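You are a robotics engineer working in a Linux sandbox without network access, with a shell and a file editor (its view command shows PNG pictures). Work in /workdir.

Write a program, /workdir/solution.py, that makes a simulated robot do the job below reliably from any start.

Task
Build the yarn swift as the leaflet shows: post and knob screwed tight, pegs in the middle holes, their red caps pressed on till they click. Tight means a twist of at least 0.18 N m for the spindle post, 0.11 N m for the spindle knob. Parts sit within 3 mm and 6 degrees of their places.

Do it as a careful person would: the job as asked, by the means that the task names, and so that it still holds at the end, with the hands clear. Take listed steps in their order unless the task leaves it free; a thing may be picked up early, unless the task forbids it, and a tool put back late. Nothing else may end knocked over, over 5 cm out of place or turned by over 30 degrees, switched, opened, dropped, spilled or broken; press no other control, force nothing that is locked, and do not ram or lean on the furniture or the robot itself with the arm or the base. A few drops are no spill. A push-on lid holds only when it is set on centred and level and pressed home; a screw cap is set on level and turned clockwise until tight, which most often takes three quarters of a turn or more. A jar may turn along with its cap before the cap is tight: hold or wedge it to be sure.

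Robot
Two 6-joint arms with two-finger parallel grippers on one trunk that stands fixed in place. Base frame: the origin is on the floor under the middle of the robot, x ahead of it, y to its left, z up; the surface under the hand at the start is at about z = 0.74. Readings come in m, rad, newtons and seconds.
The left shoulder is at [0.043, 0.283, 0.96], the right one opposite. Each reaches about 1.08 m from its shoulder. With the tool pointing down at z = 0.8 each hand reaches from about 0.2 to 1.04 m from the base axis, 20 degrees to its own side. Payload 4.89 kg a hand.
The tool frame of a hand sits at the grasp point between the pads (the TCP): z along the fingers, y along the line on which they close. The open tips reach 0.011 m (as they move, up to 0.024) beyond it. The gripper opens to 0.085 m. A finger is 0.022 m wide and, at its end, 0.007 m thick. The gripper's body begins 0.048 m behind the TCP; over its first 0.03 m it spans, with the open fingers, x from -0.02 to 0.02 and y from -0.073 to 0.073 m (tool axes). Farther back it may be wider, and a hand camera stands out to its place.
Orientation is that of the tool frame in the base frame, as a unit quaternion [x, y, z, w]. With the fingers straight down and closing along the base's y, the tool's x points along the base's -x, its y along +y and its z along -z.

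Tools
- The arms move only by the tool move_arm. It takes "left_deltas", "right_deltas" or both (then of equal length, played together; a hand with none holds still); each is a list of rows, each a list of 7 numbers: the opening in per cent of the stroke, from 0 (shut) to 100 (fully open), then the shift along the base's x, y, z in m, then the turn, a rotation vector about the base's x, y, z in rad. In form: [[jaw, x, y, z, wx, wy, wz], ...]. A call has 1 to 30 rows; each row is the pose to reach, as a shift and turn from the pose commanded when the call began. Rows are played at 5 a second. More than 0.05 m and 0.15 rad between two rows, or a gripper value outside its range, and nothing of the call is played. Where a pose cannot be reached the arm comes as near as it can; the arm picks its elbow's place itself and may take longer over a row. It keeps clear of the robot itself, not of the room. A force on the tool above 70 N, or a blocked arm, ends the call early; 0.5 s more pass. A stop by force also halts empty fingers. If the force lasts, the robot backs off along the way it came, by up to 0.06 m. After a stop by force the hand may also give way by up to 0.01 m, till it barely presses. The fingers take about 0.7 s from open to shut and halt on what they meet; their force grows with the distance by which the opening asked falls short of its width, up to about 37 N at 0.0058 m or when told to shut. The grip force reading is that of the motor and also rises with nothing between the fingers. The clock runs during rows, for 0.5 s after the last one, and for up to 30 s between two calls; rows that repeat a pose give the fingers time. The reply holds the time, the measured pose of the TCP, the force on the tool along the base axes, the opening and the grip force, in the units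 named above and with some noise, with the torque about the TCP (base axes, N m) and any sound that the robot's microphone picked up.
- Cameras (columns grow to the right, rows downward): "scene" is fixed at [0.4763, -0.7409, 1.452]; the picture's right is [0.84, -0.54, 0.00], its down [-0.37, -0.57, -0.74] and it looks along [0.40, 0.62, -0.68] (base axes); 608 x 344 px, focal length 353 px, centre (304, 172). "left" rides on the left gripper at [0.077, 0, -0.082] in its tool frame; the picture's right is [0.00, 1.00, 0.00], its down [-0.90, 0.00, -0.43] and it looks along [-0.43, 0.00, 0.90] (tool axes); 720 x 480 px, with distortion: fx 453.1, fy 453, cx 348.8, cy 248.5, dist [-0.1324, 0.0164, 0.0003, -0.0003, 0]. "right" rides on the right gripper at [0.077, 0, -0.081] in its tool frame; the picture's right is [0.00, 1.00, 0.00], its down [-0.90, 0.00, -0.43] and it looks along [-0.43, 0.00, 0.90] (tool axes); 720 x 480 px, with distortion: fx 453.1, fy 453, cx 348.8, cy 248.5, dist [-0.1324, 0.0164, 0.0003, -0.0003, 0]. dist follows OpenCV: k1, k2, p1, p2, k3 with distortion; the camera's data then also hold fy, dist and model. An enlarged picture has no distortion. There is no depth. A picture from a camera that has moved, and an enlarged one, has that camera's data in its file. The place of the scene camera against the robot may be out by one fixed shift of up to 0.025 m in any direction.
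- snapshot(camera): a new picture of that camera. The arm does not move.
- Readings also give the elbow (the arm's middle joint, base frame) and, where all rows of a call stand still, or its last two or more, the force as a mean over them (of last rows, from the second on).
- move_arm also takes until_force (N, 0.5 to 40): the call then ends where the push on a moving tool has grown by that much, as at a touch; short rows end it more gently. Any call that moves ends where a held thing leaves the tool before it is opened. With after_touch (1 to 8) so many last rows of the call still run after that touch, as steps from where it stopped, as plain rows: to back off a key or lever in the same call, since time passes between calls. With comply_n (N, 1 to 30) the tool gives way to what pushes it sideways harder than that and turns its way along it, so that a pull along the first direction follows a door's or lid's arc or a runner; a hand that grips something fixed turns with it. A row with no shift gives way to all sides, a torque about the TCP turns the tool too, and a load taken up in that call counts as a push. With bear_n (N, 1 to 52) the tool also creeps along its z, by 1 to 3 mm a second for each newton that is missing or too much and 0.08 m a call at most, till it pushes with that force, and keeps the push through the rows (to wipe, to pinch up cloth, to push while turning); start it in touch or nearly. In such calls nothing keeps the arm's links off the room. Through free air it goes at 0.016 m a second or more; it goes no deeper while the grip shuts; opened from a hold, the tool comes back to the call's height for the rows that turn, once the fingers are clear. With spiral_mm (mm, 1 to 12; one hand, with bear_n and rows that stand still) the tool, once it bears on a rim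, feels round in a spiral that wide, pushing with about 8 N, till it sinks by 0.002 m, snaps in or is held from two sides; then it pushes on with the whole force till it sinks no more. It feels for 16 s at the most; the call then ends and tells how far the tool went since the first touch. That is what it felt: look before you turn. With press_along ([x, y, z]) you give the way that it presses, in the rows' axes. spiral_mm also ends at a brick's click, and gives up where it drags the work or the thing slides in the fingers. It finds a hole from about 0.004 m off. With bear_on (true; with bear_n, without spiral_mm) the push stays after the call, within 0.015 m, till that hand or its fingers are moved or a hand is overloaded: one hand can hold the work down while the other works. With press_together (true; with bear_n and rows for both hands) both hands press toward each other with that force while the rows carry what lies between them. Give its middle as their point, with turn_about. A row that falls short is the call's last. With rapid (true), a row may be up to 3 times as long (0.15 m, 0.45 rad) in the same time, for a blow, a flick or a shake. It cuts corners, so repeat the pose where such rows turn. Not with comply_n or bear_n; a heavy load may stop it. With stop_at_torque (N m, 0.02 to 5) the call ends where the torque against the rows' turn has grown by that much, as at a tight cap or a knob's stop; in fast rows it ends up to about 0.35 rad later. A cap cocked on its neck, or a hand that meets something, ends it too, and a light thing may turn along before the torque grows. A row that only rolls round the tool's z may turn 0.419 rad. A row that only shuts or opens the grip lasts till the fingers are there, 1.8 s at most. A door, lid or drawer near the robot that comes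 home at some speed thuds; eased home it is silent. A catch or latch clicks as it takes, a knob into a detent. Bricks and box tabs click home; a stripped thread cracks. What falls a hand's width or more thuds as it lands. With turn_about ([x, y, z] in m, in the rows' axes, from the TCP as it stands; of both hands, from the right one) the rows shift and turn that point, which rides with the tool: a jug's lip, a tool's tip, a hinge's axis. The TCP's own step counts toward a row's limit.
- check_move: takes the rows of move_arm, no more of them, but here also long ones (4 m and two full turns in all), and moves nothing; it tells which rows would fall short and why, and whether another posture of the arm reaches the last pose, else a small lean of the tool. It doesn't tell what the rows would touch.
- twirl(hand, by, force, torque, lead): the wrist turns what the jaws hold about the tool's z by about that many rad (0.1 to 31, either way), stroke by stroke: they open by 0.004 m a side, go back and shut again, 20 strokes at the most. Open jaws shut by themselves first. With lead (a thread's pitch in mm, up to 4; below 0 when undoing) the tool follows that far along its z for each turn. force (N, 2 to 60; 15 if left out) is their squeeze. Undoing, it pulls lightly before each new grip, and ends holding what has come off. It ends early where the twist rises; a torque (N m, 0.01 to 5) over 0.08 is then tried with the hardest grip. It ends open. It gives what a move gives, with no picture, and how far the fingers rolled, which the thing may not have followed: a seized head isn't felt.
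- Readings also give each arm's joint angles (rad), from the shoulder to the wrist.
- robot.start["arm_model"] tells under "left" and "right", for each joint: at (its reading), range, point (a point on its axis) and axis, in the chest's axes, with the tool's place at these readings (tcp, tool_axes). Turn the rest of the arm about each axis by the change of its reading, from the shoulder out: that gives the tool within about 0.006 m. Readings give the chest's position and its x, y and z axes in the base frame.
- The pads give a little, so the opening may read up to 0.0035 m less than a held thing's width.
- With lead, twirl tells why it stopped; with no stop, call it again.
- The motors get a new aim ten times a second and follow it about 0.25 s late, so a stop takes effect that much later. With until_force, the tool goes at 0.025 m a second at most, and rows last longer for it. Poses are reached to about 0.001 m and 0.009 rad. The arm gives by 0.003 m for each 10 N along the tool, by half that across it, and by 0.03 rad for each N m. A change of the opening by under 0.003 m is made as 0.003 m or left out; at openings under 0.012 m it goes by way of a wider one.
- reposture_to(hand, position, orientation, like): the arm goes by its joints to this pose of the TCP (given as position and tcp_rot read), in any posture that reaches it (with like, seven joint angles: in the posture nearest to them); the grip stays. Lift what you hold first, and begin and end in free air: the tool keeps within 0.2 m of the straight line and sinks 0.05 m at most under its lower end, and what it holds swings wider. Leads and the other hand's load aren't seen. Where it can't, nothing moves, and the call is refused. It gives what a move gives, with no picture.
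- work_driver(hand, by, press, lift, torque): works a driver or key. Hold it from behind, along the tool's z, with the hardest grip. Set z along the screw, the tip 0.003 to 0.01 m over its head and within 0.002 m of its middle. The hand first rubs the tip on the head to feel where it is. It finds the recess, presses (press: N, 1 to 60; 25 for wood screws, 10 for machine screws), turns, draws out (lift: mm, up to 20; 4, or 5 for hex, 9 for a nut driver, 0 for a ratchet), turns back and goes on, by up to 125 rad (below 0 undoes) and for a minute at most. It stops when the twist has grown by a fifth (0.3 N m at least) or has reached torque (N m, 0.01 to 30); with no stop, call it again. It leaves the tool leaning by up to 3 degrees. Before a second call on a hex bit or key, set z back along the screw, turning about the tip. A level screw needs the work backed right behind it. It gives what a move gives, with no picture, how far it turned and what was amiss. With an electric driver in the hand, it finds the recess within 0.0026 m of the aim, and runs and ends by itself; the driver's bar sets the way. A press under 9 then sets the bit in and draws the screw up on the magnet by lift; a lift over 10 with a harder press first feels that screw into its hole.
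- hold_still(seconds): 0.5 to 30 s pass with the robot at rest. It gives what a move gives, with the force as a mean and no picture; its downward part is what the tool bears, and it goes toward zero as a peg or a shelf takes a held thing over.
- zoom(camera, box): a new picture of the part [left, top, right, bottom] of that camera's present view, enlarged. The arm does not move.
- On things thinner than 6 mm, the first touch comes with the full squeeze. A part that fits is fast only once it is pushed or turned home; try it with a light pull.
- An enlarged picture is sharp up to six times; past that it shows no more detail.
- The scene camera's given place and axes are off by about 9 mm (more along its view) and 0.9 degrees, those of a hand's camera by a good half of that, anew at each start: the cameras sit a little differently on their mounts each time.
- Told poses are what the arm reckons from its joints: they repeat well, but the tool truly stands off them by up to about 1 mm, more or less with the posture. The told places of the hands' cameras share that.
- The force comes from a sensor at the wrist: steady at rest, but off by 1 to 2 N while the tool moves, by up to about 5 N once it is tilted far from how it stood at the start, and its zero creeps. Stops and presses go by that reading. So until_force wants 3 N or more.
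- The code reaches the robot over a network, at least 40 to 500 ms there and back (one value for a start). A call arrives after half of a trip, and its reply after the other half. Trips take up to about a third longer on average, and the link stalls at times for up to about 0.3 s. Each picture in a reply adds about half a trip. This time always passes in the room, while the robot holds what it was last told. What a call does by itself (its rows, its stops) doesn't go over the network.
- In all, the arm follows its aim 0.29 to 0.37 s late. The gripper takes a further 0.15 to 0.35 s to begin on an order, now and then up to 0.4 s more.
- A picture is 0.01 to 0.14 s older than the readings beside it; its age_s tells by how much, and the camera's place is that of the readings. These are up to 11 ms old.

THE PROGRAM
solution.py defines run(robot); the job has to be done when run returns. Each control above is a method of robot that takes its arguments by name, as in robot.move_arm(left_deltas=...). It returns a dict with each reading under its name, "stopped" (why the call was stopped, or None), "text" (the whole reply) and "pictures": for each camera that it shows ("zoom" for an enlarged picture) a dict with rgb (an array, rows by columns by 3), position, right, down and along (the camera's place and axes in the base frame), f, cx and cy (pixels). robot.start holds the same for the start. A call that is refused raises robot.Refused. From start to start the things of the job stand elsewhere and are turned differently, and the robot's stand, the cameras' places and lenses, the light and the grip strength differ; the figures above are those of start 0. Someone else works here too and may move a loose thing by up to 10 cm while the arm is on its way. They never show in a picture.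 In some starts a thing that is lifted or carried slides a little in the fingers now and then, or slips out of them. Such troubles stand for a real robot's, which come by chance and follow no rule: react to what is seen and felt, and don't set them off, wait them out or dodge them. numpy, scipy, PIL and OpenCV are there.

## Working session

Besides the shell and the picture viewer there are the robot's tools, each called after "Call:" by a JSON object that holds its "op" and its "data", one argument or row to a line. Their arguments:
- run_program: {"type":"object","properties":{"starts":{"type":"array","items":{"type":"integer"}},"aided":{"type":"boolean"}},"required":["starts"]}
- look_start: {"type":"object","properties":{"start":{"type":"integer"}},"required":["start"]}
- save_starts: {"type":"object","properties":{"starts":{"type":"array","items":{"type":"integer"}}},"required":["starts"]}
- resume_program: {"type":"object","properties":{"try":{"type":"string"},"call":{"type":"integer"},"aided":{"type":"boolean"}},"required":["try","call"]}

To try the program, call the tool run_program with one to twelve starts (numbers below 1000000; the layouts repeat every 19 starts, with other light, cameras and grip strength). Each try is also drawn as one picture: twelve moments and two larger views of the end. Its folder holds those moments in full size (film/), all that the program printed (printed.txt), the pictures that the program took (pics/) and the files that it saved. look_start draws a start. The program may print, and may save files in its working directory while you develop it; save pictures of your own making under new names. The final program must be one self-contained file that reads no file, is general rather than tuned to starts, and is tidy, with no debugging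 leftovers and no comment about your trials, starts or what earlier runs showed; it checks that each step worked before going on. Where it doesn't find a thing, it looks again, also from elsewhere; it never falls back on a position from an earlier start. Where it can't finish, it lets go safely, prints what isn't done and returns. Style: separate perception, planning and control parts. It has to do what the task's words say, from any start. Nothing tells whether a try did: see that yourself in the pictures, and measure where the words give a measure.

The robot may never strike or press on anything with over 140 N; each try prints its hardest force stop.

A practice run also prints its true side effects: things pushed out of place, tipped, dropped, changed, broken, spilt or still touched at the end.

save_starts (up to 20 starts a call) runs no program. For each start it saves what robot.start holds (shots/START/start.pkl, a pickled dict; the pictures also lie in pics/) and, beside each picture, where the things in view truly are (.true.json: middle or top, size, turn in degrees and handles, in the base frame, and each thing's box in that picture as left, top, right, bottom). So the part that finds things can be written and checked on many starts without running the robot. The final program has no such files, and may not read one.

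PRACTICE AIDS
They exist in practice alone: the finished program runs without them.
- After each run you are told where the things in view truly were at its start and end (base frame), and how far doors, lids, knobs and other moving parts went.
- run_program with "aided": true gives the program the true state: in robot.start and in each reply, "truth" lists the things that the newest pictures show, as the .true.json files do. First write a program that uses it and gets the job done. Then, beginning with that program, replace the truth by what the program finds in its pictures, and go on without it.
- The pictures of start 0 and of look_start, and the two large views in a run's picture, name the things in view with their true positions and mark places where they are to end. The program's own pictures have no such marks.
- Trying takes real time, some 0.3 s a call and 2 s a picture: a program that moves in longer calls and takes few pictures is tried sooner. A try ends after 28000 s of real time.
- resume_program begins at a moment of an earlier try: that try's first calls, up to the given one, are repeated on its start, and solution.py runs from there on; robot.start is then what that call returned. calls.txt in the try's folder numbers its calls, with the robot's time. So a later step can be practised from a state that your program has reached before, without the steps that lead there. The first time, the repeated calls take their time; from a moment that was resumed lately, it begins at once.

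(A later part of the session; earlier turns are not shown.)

```bash
cd /workdir; ls; wc -l src/*.py; cat build.sh; cat exp/go.py; cat exp/note.py
```

```text
build.sh
dev
exp
pics
res.sh
resm.sh
runs
shots
solution.py
src
src_v1
src_v2
src_v3
src_v4
src_v5
src_v6
start0
tools.py
   384 src/a_model.py
   706 src/b_perception.py
   950 src/c_planning.py
   294 src/d_control.py
   420 src/e_job.py
  2754 total
#!/bin/bash
# build.sh [extra file]: concatenates src into solution.py; with an extra file, appends it (experiments)
cd /workdir; cat src/[a-e]_*.py $@ > solution.py; python3 -c "import ast;ast.parse(open('/workdir/solution.py').read())"
MOST_TROUBLES=6
def run(robot):
    try:
        w=begin(robot)
        try: w.build(); note('BUILT'); print('BUILT')
        except Trouble as e: note('GAVE UP',e)
        w.stand_clear()
    except Exception: note('CRASH',traceback.format_exc()); print(traceback.format_exc()[-600:])

import pickle, base64, traceback, time, zlib
np.set_printoptions(suppress=True,precision=2,linewidth=200)
class Spy:
    calls=0; t=0
    def __init__(self,robot): self._r=robot; self.start=robot.start; self.Refused=robot.Refused
    def __getattr__(self,name):
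        f=getattr(self._r,name)
        def g(**k):
            r=f(**k); Spy.calls+=1; Spy.t=r.get('time_s',Spy.t)
            if r.get('heard'): note('  HEARD',name,r['heard'],[l for l in r['text'].split('\n') if 'snap' in l.lower()][:2] if 'snap' in r['heard'] else '')
            if r.get('stopped') and not ({'until_force','bear_n'}&set(k)): note('  STOPPED',r['stopped'])
            return r
        return g
def note(*a):
    with open('log.txt','a') as f: print(Spy.calls,*[round(float(x),3) if isinstance(x,(float,np.floating)) else x for x in a],file=f)
def save_state(w):
    c=w.scene
    st=dict(calls=Spy.calls,parts=[(p.frame,p.state,p.origin) for p in c.parts],seats=[None if s.part is None else c.parts.index(s.part) for s in c.seats],fast=[s.fast for s in c.seats],
      leaf=None if c.leaflet is None else (c.leaflet.frame,c.leaflet.half),
      plain={k:v for k,v in vars(c).items() if isinstance(v,(np.ndarray,float,int,bool,str,type(None))) or k=='holder_seats'},
      hands={s:dict(mount=h.mount,aim=h.aim,opening=h.opening,aim_readings=h.aim_readings,first_tool=h.first_tool,
         first_picture={k:(v if k!='rgb' else np.zeros_like(v)) for k,v in h.first_picture.items()},
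         load=None if h.load is None else c.parts.index(h.load),grasp=None if h.grasp is None else dict(vars(h.grasp))) for s,h in w.hands.items()})
    open(f'state_{Spy.calls}.z','wb').write(zlib.compress(pickle.dumps(st))); note('STATE',round(Spy.t))
def load_state(robot,blob):
    st=pickle.loads(zlib.decompress(base64.b64decode(blob))); robot.start.setdefault('pictures',{})
    for s in st['hands']: robot.start['pictures'][s]=st['hands'][s]['first_picture']
    w=Builder(robot); c=w.scene; Spy.calls=st['calls']; vars(c).update(st['plain']); c.site=c.base if c.site is None else c.site
    for p,(f,s,o) in zip(c.parts,st['parts']): p.frame,p.state,p.origin=f,s,o
    for s,i in zip(c.seats,st['seats']): s.part=None if i is None else c.parts[i]
    for s,f in zip(c.seats,st.get('fast',[i is not None for i in st['seats']])): s.fast=f
    c.leaflet=None if st['leaf'] is None else Solid(*st['leaf'])
    for s,d in st['hands'].items():
        h=w.hands[s]; vars(h).update(d); h.load=None if d['load'] is None else c.parts[d['load']]; h.grasp=None if d['grasp'] is None else Grasp(**d['grasp'])
    return w
def begin(robot):
    robot=Spy(robot)
    if 'BLOBS' in globals(): return load_state(robot,BLOBS[min(BLOBS,key=lambda t:abs(t-robot.start['time_s']))])
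    if 'BLOB' in globals(): return load_state(robot,BLOB)
    w=Builder(robot); w.first_look(); w.choose_site(); note('site',w.scene.base[:2,3],yaw_of(w.scene.base)); save_state(w); return w
```

```bash
cd /workdir; cat src/a_model.py
```

```text
"""Build a yarn swift with two arms.

The file has five parts: the model of the parts and of the gripper, perception, planning,
control, and the job itself.  Lengths are in metres, angles in radians, forces in newtons.
A pose is a 4 x 4 matrix; a part's origin is the middle of its underside, with z up.
"""
import copy
import functools
import itertools
from dataclasses import dataclass, field, replace

import cv2
import numpy as np
from scipy.optimize import least_squares
from scipy.spatial.transform import Rotation

# ======================================================================================
# Model
# ======================================================================================

MM = 0.001
UP = np.array([0.0, 0.0, 1.0])
TABLE_Z = 0.74


class Trouble(Exception):
    """A step did not go as planned."""


class Surprise(Trouble):
    """A closer look has shown that a step has to be planned anew."""


def turn(axis, angle):
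    return Rotation.from_rotvec(np.asarray(axis, float) * angle).as_matrix()


def pose(position=(0, 0, 0), rotation=np.eye(3)):
    matrix = np.eye(4)
    matrix[:3, :3], matrix[:3, 3] = rotation, position
    return matrix


def upright(x, y, z=TABLE_Z, yaw=0.0):
    return pose((x, y, z), turn(UP, yaw))


def shifted(frame, offset):
    return pose(frame[:3, 3] + offset, frame[:3, :3])


def inverse(frame):
    return pose(-frame[:3, 3] @ frame[:3, :3], frame[:3, :3].T)


def change_between(start, end):
    """The shift and the rotation vector that take one pose to another."""
    return np.concatenate([end[:3, 3] - start[:3, 3], Rotation.from_matrix(end[:3, :3] @ start[:3, :3].T).as_rotvec()])


def changed(frame, change):
    return pose(frame[:3, 3] + change[:3], Rotation.from_rotvec(change[3:]).as_matrix() @ frame[:3, :3])


def to_world(frame, points):
    return np.asarray(points) @ frame[:3, :3].T + frame[:3, 3]


def to_local(frame, points):
    return (np.asarray(points) - frame[:3, 3]) @ frame[:3, :3]


def yaw_of(frame):
    return np.arctan2(frame[1, 0], frame[0, 0])


def heading(angle):
    return np.array([np.cos(angle), np.sin(angle), 0.0])


def wrap(angle, period=2 * np.pi):
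    return (angle + period / 2) % period - period / 2


def flat_distance(a, b):
    return float(np.linalg.norm(a[:2, 3] - b[:2, 3]))


@dataclass
class Solid:
    """A box, or a cylinder about its own z, given by its middle and its half sizes."""
    frame: np.ndarray
    half: np.ndarray
    round: bool = False

    def placed(self, frame):
        return Solid(frame @ self.frame, self.half, self.round)

    def grown(self, margin):
        return Solid(self.frame, self.half + margin, self.round)

    def distance(self, points):
        local = np.abs(to_local(self.frame, points))
        if self.round:
            local = np.stack([np.hypot(local[..., 0], local[..., 1]), local[..., 2]], -1)
        out = local - (self.half[1:] if self.round else self.half)
        return np.linalg.norm(np.maximum(out, 0), axis=-1) + np.minimum(out.max(-1), 0)

    def hides(self, eye, points, margin):
        """Tell for each point whether the solid, grown by margin, lies between it and the eye."""
        start = to_local(self.frame, eye)
        ray = to_local(self.frame, points) - start + 1e-12
        half = self.half + margin
        a, b = (-half - start) / ray, (half - start) / ray
        near, far = np.minimum(a, b), np.maximum(a, b)
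        if self.round:
            square = (ray[..., :2] ** 2).sum(-1)
            middle = -(ray[..., :2] @ start[:2]) / square
            spread = np.sqrt(np.maximum(middle ** 2 - (start[:2] @ start[:2] - half[0] ** 2) / square, 0))
            near[..., :2], far[..., :2] = (middle - spread)[..., None], (middle + spread)[..., None]
        return np.maximum(near.max(-1), 0) < np.minimum(far.min(-1), 1)

    def spheres(self):
        """Spheres that fill the solid and points on its edges, as rows of x, y, z and radius."""
        radius = self.half.min()
        counts = np.ceil(2 * (self.half - radius) / max(radius, 8 * MM)).astype(int) + 1
        centres = np.array(list(itertools.product(*map(np.linspace, radius - self.half, self.half - radius, counts))))
        if self.round:
            centres = centres[np.hypot(*centres[:, :2].T) <= self.half[0] - radius + MM]
            edges = np.array([heading(angle) * self.half[0] + UP * end * self.half[2]
                              for angle in np.arange(10) * np.pi / 5 for end in (-1, 1)])
        else:
            counts = np.ceil(2 * self.half / 0.014).astype(int) + 1
            edges = np.array(list(itertools.product(*map(np.linspace, -self.half, self.half, counts))))
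            edges = edges[np.isclose(abs(edges), self.half).sum(1) >= 2]
        radii = np.concatenate([np.full(len(centres), radius), np.zeros(len(edges))])
        return np.column_stack([to_world(self.frame, np.vstack([centres, edges])), radii])


def box(low, high):
    low, high = np.array(low, float), np.array(high, float)
    return Solid(pose((low + high) / 2), np.abs(high - low) / 2)


def cylinder(radius, bottom, top):
    return Solid(pose((0, 0, (bottom + top) / 2)), np.array([radius, radius, (top - bottom) / 2]), True)


@dataclass
class Shape:
    """What a part fills, and the edges by which it shows in a picture."""
    solids: list
    lines: list = field(default_factory=list)       # straight edges: pairs of points
    rims: list = field(default_factory=list)        # level circles: x, z, radius
    profiles: list = field(default_factory=list)    # turned surfaces: radius and z, from below

    def bottom(self, frame):
        """The height of the lowest point in a pose."""
        heights = [to_world(frame, line)[:, 2] for line in self.lines]
        heights += [frame[2, 3] + profile @ (-np.hypot(*frame[2, :2]), frame[2, 2]) for profile in self.profiles]
        return np.concatenate(heights).min()


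def prism_lines(outline, width):
    corners = [[np.array([x, side * width / 2, z]) for x, z in outline] for side in (-1, 1)]
    lines = [(ring[i - 1], ring[i]) for ring in corners for i in range(len(ring))]
    return lines + list(zip(*corners))


def fixture_shape(length, width, height):
    """A block that is screwed to the table by a tab at either end."""
    end, side = length / 2, width / 2
    solids = [box((-end, -side, 0), (end, side, height)), box((-end - 0.016, -8 * MM, 0), (end + 0.016, 8 * MM, 4 * MM))]
    return Shape(solids, prism_lines([(-end, 0), (end, 0), (end, height), (-end, height)], width))


def bar_shape(size, notch_up, rims):
    length, width, height, notch = size
    end, gap, side = length / 2, notch / 2, width / 2
    back, face = (0, height) if notch_up else (height, 0)
    outline = [(-end, back), (end, back), (end, face), (gap, face), (gap, height / 2),
               (-gap, height / 2), (-gap, face), (-end, face)]
    solids = [box((-end, -side, 0), (-gap, side, height)), box((gap, -side, 0), (end, side, height)),
              box((-end, -side, back), (end, side, height / 2))]
    return Shape(solids, prism_lines(outline, width), rims)


def turned_shape(profiles, cylinders, rims=()):
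    """All arguments are in millimetres."""
    return Shape([cylinder(*np.multiply(c, MM)) for c in cylinders],
                 rims=[(0, z * MM, radius * MM) for radius, z in rims],
                 profiles=[np.array(profile) * MM for profile in profiles])


def joined(turned, other):
    return Shape(turned.solids + other.solids, other.lines, other.rims, turned.profiles)


BASE_SIZE = BASE_LENGTH, BASE_WIDTH, BASE_HEIGHT, BASE_NOTCH = 0.260, 0.040, 0.022, 0.0412
ARM_SIZE = ARM_LENGTH, ARM_WIDTH, ARM_HEIGHT, ARM_NOTCH = 0.400, 0.032, 0.018, 0.0328
BARS = {"lower base": BASE_SIZE, "upper base": BASE_SIZE, "lower arm": ARM_SIZE, "upper arm": ARM_SIZE}
PEG_HOLES = (0.10, 0.14, 0.18)
RACK_SIZE, RACK_PITCH = (0.180, 0.034, 0.020), 0.050
HOLDER_SIZE, HOLDER_SEAT = (0.098, 0.040, 0.006), 0.015
CAP_HEIGHT = 0.021
TWISTS = {"post": 0.18, "knob": 0.11}       # in N m: what counts as tight

ARM_HOLES = [(side * x, z, 5 * MM) for side in (-1, 1) for x in PEG_HOLES for z in (0, ARM_HEIGHT)]
STUD = turned_shape([[(3, 11), (3, 31), (2, 32)]], [(3, 11, 32)])
SHAPES = {
    "lower base": joined(STUD, bar_shape(BASE_SIZE, True, [])),
    "upper base": bar_shape(BASE_SIZE, False, [(0, z, 3.5 * MM) for z in (BASE_HEIGHT / 2, BASE_HEIGHT)]),
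    "lower arm": bar_shape(ARM_SIZE, True, ARM_HOLES + [(0, z, 4.4 * MM) for z in (0, ARM_HEIGHT / 2)]),
    "upper arm": bar_shape(ARM_SIZE, False, ARM_HOLES + [(0, z, 4.4 * MM) for z in (ARM_HEIGHT / 2, ARM_HEIGHT)]),
    "post": turned_shape([[(14, 0), (14, 39.3), (13.3, 40)], [(4, 40), (4, 75.5)], [(3, 75.5), (3, 84.2), (2.2, 85)]],
                         [(14, 0, 40), (4, 40, 75.5), (3, 75.5, 85)]),
    "washer": turned_shape([[(13.5, 0), (14, 0.5), (14, 2.5), (13.5, 3)]], [(14, 0, 3)], [(5.0, 3)]),
    "spacer": turned_shape([[(17.5, 0), (18, 0.5), (18, 9.5), (17.5, 10)]], [(18, 0, 10)], [(4.4, 10)]),
    "knob": turned_shape([[(9, 0), (9, 8)], [(14.3, 8), (15, 10), (15, 20.3), (13, 24)]], [(9, 0, 8), (15, 8, 24)]),
    "peg": turned_shape([[(3.3, -15.8), (4.7, -14.4), (4.7, 0)], [(7.5, 0.2), (7.5, 74.8)],
                         [(3.5, 75), (3.5, 81.9), (2.4, 83)]], [(4.7, -16, 0), (7.5, 0, 75), (3.5, 75, 83)]),
    "cap": turned_shape([[(8, 0), (10.3, 2.3), (11.75, 6.4), (11.75, 11.8), (9.9, 16.5), (5.9, 19.6), (0.1, 20.5)]],
                        [(12, 0, 21)], [(3.6, 0)]),
    "rack": fixture_shape(*RACK_SIZE),
    "holder": fixture_shape(*HOLDER_SIZE),
}


@dataclass(eq=False)
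class Part:
    """One thing on the table; its state is 'loose', 'held', 'built', 'fixed' or 'lost'."""
    kind: str
    frame: np.ndarray = None
    state: str = "lost"
    origin: np.ndarray = None       # where a hand last took it from

    def solids(self):
        return [solid.placed(self.frame) for solid in SHAPES[self.kind].solids]

    def settle(self, frame, state="loose"):
        self.frame, self.state = frame, "lost" if frame is None else state


@dataclass(eq=False)
class Seat:
    """Where a part belongs in the swift."""
    kind: str
    place: np.ndarray       # in the frame of the base, or of the arms for what turns with them
    entry: float            # how far above that place the part first meets the swift
    turns: bool = False
    part: Part = None
    fast: bool = False      # its part is in and, where that is asked, screwed tight or clicked home
    presses: int = 0


HOLE_PLACES = [PEG_HOLES[1] * heading(i * np.pi / 2) for i in range(4)]


def leaflet_steps():
    """The steps of the leaflet in their order; a step is a list of seats for one kind of part."""
    def on_axis(kind, z, entry, yaw=0.0, turns=False):
        return [Seat(kind, upright(0, 0, z * MM, yaw), entry * MM, turns)]

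    def on_arms(kind, z, entry):
        return [Seat(kind, pose(hole + UP * z * MM), entry * MM, True) for hole in HOLE_PLACES]

    return [on_axis("lower base", 0, 0), on_axis("upper base", 0, 22, np.pi / 2), on_axis("post", 22, 10),
            on_axis("washer", 62, 45), on_axis("spacer", 65, 42),
            on_axis("lower arm", 75, 32, 0, True), on_axis("upper arm", 75, 23, np.pi / 2, True),
            on_axis("washer", 93, 14), on_axis("knob", 97.5, 9.5), on_arms("peg", 93, 16), on_arms("cap", 168, 8)]


def rack_seats(rack):
    return [rack @ pose(((i - 1.5) * RACK_PITCH, 0, RACK_SIZE[2])) for i in range(4)]


def body_middle(kind):
    """The middle of a bar, or of the thickest piece of a turned part, in the part's own frame."""
    if kind in BARS:
        return UP * BARS[kind][2] / 2
    return max(SHAPES[kind].solids, key=lambda solid: solid.half[0]).frame[:3, 3]


def long_axis(kind, frame):
    return frame[:3, 0 if kind in BARS else 2]


def resting(kind, x, y, yaw=0.0, pitch=0.0, roll=0.0):
    """The pose of a part that touches the table in some attitude, with the middle of its body over x, y."""
    rotation = Rotation.from_euler("xyz", (roll, pitch, yaw)).as_matrix()
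    frame = pose((x, y, 0) - rotation @ body_middle(kind), rotation)
    return shifted(frame, UP * (TABLE_Z - SHAPES[kind].bottom(frame)))


class Scene:
    """What is known of the table and of the swift so far."""

    def __init__(self):
        self.steps = leaflet_steps()
        self.seats = [seat for step in self.steps for seat in step]
        self.parts = [Part(kind) for kind in [seat.kind for seat in self.seats] + ["rack", "holder"]]
        self.leaflet, self.table_edge, self.holder_seats = None, 0.5, []
        self.site = None                    # where the swift is to stand
        self.base = self.rotor = None       # the frames of its foot and of its arms

    def all_of(self, kind):
        return [part for part in self.parts if part.kind == kind]

    def one(self, kind):
        return self.all_of(kind)[0]

    def in_state(self, state):
        return [part for part in self.parts if part.state == state]

    def solids(self, without=()):
        solids = [] if self.leaflet is None else [self.leaflet]
        for part in self.parts:
            if part.state not in ("lost", "held") and part not in without:
                solids += part.solids()
        return solids

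    def stores(self, kind):
        """The free places for a kind of part in the peg rack or on the washer holder."""
        rack = self.one("rack").frame
        frames = self.holder_seats if kind == "washer" else rack_seats(rack) if kind == "peg" and rack is not None else []
        return [frame for frame in frames
                if all(flat_distance(part.frame, frame) > 0.01 for part in self.in_state("loose"))]

    def open_seats(self):
        """The unfinished seats of the first step that is not done."""
        steps = ([seat for seat in step if not seat.fast] for step in self.steps)
        return next((seats for seats in steps if seats), [])

    def built(self, turns):
        return [seat for seat in self.seats if seat.part is not None and seat.turns == turns]

    def place_of(self, seat):
        return (self.rotor if seat.turns else self.base) @ seat.place

    def move_swift(self, base, rotor):
        self.base, self.rotor = base, rotor
        for seat in self.built(False) + self.built(True):
            seat.part.frame = self.place_of(seat)

    def shift_swift(self, offset):
        self.move_swift(shifted(self.base, offset), shifted(self.rotor, offset))

    def fill(self, seat, part):
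        seat.part, seat.fast = part, seat.kind not in ("post", "knob", "cap")
        part.settle(self.place_of(seat), "built")

    def vacate(self, seat):
        seat.part.state, seat.part, seat.fast = "lost", None, False


JAW_STROKE = 0.085
CAMERA_PLACE = (0.077, 0.0, -0.082)
FINGER_HALF_WIDTH = 0.011


def finger_reach(opening):
    """How far the finger tips stand out beyond the tool point."""
    return float(np.interp(opening, [0, 0.015, 0.029, 0.047, 0.066, 0.085],
                           [0.0242, 0.0243, 0.0237, 0.0215, 0.0175, 0.011]))


def finger_solids(opening):
    """The fingers and their linkage in the tool frame."""
    tip, inner = finger_reach(opening), opening / 2
    knuckle = np.interp(opening, [0.0, 0.047, 0.085], [0.064, 0.068, 0.075])
    solids = []
    for side in (-1, 1):
        solids += [box((-0.011, side * inner, tip - 0.038), (0.011, side * (inner + 0.008), tip)),
                   box((-0.011, side * inner, tip - 0.038), (0.011, side * (inner + 0.015), tip - 0.006)),
                   box((-0.018, side * inner, tip - 0.070), (0.018, side * (inner + 0.032), tip - 0.040)),
                   box((-0.015, side * 0.02, -0.092), (0.015, side * knuckle, -0.052))]
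    return solids


HAND_BODY = [box((-0.018, -0.035, -0.10), (0.018, 0.035, -0.048)),      # palm
             cylinder(0.039, -0.18, -0.098),
             box((0.063, -0.016, -0.116), (0.099, 0.016, -0.082)),      # camera
             box((0.035, -0.008, -0.126), (0.070, 0.008, -0.104)),      # its bracket
             box((-0.057, -0.019, -0.121), (-0.030, 0.019, -0.082))]    # plug housing
```

```bash
cd /workdir; cat src/d_control.py
```

```text
# ======================================================================================
# Control
# ======================================================================================

ROLL_RANGE = 2.8
THREAD_PITCH = 1 * MM
SQUEEZE = 8 * MM


class Link:
    """The way to the robot; it keeps what the microphone picks up."""

    def __init__(self, robot):
        self.robot, self.sounds = robot, ""

    def call(self, control, **arguments):
        try:
            reply = getattr(self.robot, control)(**arguments)
        except self.robot.Refused as refusal:
            raise Trouble(f"a call was refused: {refusal}") from refusal
        self.sounds += reply.get("heard") or ""
        return reply


class Hand:
    """One arm with its gripper and camera."""

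    def __init__(self, link, side):
        self.link, self.side, self.arm = link, side, Arm(side)
        self.mount = np.zeros(6)
        self.load, self.grasp = None, None
        self.in_free_air = True
        self.read(link.robot.start)
        self.opening = min(self.width, JAW_STROKE)
        self.forget_aim()
        self.first_picture, self.first_tool = link.robot.start["pictures"][side], self.tool

    # Readings

    def read(self, reply):
        self.tool = pose(reply[self.side + "_position"], Rotation.from_quat(reply[self.side + "_tcp_rot"]).as_matrix())
        self.force = np.array(reply[self.side + "_contact_force"])
        self.torque = np.array(reply[self.side + "_wrist_torque"])
        self.width = reply[self.side + "_width"]
        if self.load is not None:
            self.load.frame = self.tool @ inverse(self.grasp.tool)

    def forget_aim(self):
        """Rows count from the commanded pose; where a call has moved that, take the measured one."""
        self.aim, self.aim_readings = self.tool.copy(), 1

    def refine_aim(self):
        """After a move through free air the measured pose tells a little more of the commanded one."""
        self.aim_readings = min(self.aim_readings + 1, 10)
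        error = change_between(self.aim, self.tool)
        far_off = np.linalg.norm(error[:3]) > 3 * MM or np.linalg.norm(error[3:]) > 0.03
        self.aim = changed(self.aim, error / (1 if far_off else self.aim_readings))

    @property
    def posture(self):
        posture = self.arm.posture(self.tool, 0.6)
        if posture is None:
            raise Trouble(f"the {self.side} arm is in an unknown posture")
        return posture

    @property
    def pads(self):
        """The point between the pads, near their tips."""
        return to_world(self.tool, (0, 0, finger_reach(self.width) - 0.01))

    def carried(self):
        """Spheres for the gripper and its load, in the tool frame."""
        spheres = [hand_spheres(round(self.width, 3))]
        if self.load is not None:
            spheres.append(placed_spheres(self.load.kind, inverse(self.grasp.tool)))
        return np.vstack(spheres)

    # Pictures

    def view_of(self, picture):
        return View(picture, self.mount, [solid.placed(self.tool) for solid in finger_solids(self.width)])

    def snapshot(self):
        return self.view_of(self.link.call("snapshot", camera=self.side)["pictures"][self.side])

    def close_up(self, point, radius):
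        """An enlarged picture of a ball about a point."""
        lens = View(self.first_picture, self.mount)
        local = to_world(self.first_tool, to_local(self.tool, point))
        half = np.clip(radius * lens.pixels_per_metre(local), lens.size[1] / 12, lens.size[1] / 2 - 1)
        half = half * lens.size / lens.size[1]
        middle = np.clip(lens.project(local), half, lens.size - half)
        corners = np.rint(np.concatenate([middle - half, middle + half])).astype(int).tolist()
        return self.view_of(self.link.call("zoom", camera=self.side, box=corners)["pictures"]["zoom"])

    def views_of(self, part):
        """Close pictures of a part; a long one is taken end by end."""
        solids = SHAPES[part.kind].solids
        heights = [solid.frame[2, 3] + side * solid.half[2] for solid in solids for side in (-1, 1)]
        low, high = min(heights), max(heights)
        if high - low > 0.06:
            return [self.close_up(to_world(part.frame, (0, 0, z)), 0.028) for z in (low + 0.015, high - 0.01)]
        views = [self.close_up(to_world(part.frame, (0, 0, (low + high) / 2)), 0.033)]
        return views + [self.snapshot()] if part.kind in BARS else views

    # Moves

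    def play(self, tools, **options):
        """Move through tool poses in one call; tell why it stopped early, if it did."""
        return self.arrive(self.link.call("move_arm", **self.rows(tools), **options), tools, "bear_n" in options)

    def rows(self, tools):
        jaw = float(np.clip(100 * self.opening / JAW_STROKE, 0, 100))
        return {self.side + "_deltas": [[jaw, *change_between(self.aim, tool).tolist()] for tool in tools]}

    def arrive(self, reply, tools, crept=False):
        """Take in how a move through tool poses has ended."""
        self.read(reply)
        if reply["stopped"] and "on the row's line" in reply["stopped"]:
            line = tools[-1][:3, 3] - self.aim[:3, 3]
            self.aim = shifted(self.aim, line * ((self.tool[:3, 3] - self.aim[:3, 3]) @ line) / (line @ line + 1e-12))
        elif reply["stopped"] or crept:
            self.forget_aim()
        else:
            self.aim = tools[-1].copy()
        if self.load is not None and self.width < self.grasp.width - 5 * MM:
            part, self.load = self.load, None
            part.state = "lost"
            raise Trouble(f"the {part.kind} left the {self.side} hand")
        return reply["stopped"]

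    def follow(self, stops):
        """Go through postures in free air, starting and ending gently."""
        self.in_free_air = True
        step, angle = (0.02, 0.08) if self.load is not None else (0.036, 0.125)
        way = stops[:1] + [posture for a, b in zip(stops, stops[1:]) for posture in self.arm.sweep(a, b, step, angle)]
        way = [(way[0] + way[1]) / 2, *way[1:-1], (way[-2] + way[-1]) / 2, way[-1], way[-1]]
        for first in range(0, len(way), 20):
            if stopped := self.play([self.arm.tool(posture) for posture in way[first:first + 20]]):
                raise Trouble(f"the {self.side} arm was stopped: {stopped}")
        self.refine_aim()

    def slide(self, goal, step=0.012, **options):
        """Go to a pose in a straight line; tell why the move stopped early, if it did."""
        self.in_free_air = False
        step = max(step, np.linalg.norm(goal[:3, 3] - self.aim[:3, 3]) / 28)
        return self.play(line_between(self.aim, goal, step)[1:] + [goal], **options)

    def rise(self, height=HOVER, step=0.012):
        """Go up by a height, or by as much of it as the arm reaches."""
        tools = [hover_over(self.arm, self.aim, height * share) for share in (1, 0.75, 0.5, 0.25)]
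        self.slide(next((tool for tool in tools if self.arm.posture(tool, 0.1) is not None), self.aim), step)

    def back_off(self):
        """Leave the work straight upward."""
        if not self.in_free_air:
            self.rise(step=3 * MM)
            self.in_free_air = True

    def withdraw(self, opening):
        """Open the fingers and draw them back along themselves."""
        self.set_jaws(opening)
        self.slide(drawn_back(self.aim), 6 * MM)
        self.in_free_air = True

    def lower(self, goal, start, end):
        """Bring the load down from one height over a pose to another, or till it touches; tell the height reached."""
        self.slide(shifted(goal @ self.grasp.tool, UP * start))
        self.slide(shifted(goal @ self.grasp.tool, UP * end), 2 * MM, until_force=4)
        note(" lowered", (self.load.frame - goal)[:3, 3] * 1000, self.force, self.torque)
        return self.load.frame[2, 3] - goal[2, 3]

    def feel_for_hole(self, goal):
        """Circle with a light push till the load sinks; tell its height over a pose."""
        self.play([self.aim] * 5, bear_n=8, spiral_mm=3)
        note(" SPIRAL", (self.load.frame - goal)[:3, 3] * 1000, self.force, self.torque)
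        return self.load.frame[2, 3] - goal[2, 3]

    # The grip

    def set_jaws(self, opening):
        self.opening = opening
        self.play([self.aim] * 2)

    def grip(self, width):
        """Shut the fingers hard; tell whether they found this width."""
        self.set_jaws(width - SQUEEZE)
        return -4 * MM < self.width - width < 2 * MM

    def take_on(self, part, grasp):
        """Count a gripped part as the load; the pads have drawn it to their middle and set it square."""
        pads = to_local(self.tool, self.pads)
        change = inverse(self.tool) @ grasp.at(part.frame)
        rotation = turn((0, 1, 0), np.arctan2(change[0, 2], change[2, 2]))
        between_pads = pose(to_world(change, pads) * (1, 0, 1) - rotation @ pads, rotation)
        self.load, self.grasp = part, grasp
        part.origin, part.state = part.frame, "held"
        self.hold_at(self.tool @ between_pads @ inverse(grasp.tool))

    def hold_at(self, frame):
        self.load.frame, self.grasp = frame, replace(self.grasp, tool=inverse(frame) @ self.tool)

    def let_go(self, frame):
        """Leave the load at a pose and open the fingers."""
        part, self.load = self.load, None
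        part.settle(frame)
        self.set_jaws(self.grasp.width + RELEASE_PLAY)

    # Screwing

    def roll_to(self, roll, step, **options):
        """Turn about the tool's own axis; tell why the turn stopped early, if it did."""
        angle = roll - self.posture[5]
        angles = np.linspace(0, angle, min(int(abs(angle) / step) + 2, 30))[1:]
        return self.play([self.aim @ upright(0, 0, 0, a) for a in (*angles, angle)], **options)

    def regrip(self, point, roll):
        """Open, turn the wrist to a roll and shut again with the tool at a point; tell the idle wrist's twist."""
        self.set_jaws(self.grasp.width + 0.01)
        self.slide(shifted(self.aim, UP * 8 * MM))
        self.forget_aim()
        self.roll_to(roll, 0.4)
        self.refine_aim()
        self.slide(pose(point, self.aim[:3, :3]))
        idle = self.torque[2]
        if not self.grip(self.grasp.width):
            raise Trouble("what is being screwed has left the fingers")
        return idle

    def tighten(self, twist, idle):
        """Push down and turn on in small steps until a twist is felt twice; tell the second greatest one."""
        felt = [0.0, 0.0]
        self.slide(shifted(self.aim, -UP * 6 * MM), 2 * MM)
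        while len(felt) < 22 and sorted(felt)[-2] < twist and max(felt) < 1.4 * twist:
            self.play([self.aim @ upright(0, 0, 0, 0.04)] * 3)
            felt.append(self.torque[2] - idle)
            note(" tighten", self.posture[5], felt[-1], self.force, self.tool[2, 3] * 1000)
        self.slide(shifted(self.aim, UP * 5 * MM), 2 * MM)
        return max(sorted(felt)[-2], max(felt) / 1.4)

    def screw(self, run, twist):
        """Screw down what the fingers hold, by about a run, until it resists with more than a twist.

        The push during each stroke pins the work to the table.
        """
        start, travel = self.tool[:3, 3], 0.0
        while travel < run + 3 * MM:
            roll = self.posture[5]
            resists = self.roll_to(ROLL_RANGE, 0.2, bear_n=8, stop_at_torque=0.08)
            travel += (self.posture[5] - roll) / (2 * np.pi) * THREAD_PITCH
            note(" stroke", bool(resists), travel * 1000, (self.tool[:3, 3] - start) * 1000, self.force, self.torque)
            if resists:
                if self.tighten(1.4 * twist, self.regrip(start - UP * travel, -1.0)) > 1.2 * twist:
                    return
                travel += 0.13 * THREAD_PITCH
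            self.regrip(start - UP * travel, -ROLL_RANGE)
        raise Trouble("the thread does not come tight")


def slide_together(hands, goals, step):
    """Take hands to their goals in straight lines, in step with each other."""
    changes = [change_between(hand.aim, goal) for hand, goal in zip(hands, goals)]
    count = min(int(max(np.linalg.norm(change[:3]) for change in changes) / step) + 1, 28)
    shares = [*np.arange(1, count + 1) / count, 1.0]
    ways = [[changed(hand.aim, change * share) for share in shares] for hand, change in zip(hands, changes)]
    rows = {name: deltas for hand, way in zip(hands, ways) for name, deltas in hand.rows(way).items()}
    reply = hands[0].link.call("move_arm", **rows)
    for hand, way in zip(hands, ways):
        hand.in_free_air = False
        hand.arrive(reply, way)


def press_till_snaps(hands, tops, count, most):
    """Push down from the poses of first touch until so many snaps are heard or a force is reached, then ease off.

    Tells how many snaps were heard.
    """
    def go_to(height, step):
        slide_together(hands, [shifted(top, UP * height) for top in tops], step)

    go_to(4 * MM, 4 * MM)
    link, idle = hands[0].link, [hand.force[2] for hand in hands]
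    earlier = link.sounds.count("snap")
    for height in np.arange(1, -30, -1.5) * MM:
        go_to(height, 2 * MM)
        force = max(hand.force[2] - zero for hand, zero in zip(hands, idle))
        sunk = max(top[2, 3] - hand.tool[2, 3] for hand, top in zip(hands, tops))
        note(" press", height * 1000, np.array([[hand.force[2] - zero, (hand.tool - top)[2, 3] * 1000] for hand, zero, top in zip(hands, idle, tops)]).ravel())
        if link.sounds.count("snap") >= earlier + count or force > most or sunk > 0.018:
            break
    go_to(8 * MM, 1.5 * MM)
    return link.sounds.count("snap") - earlier
```

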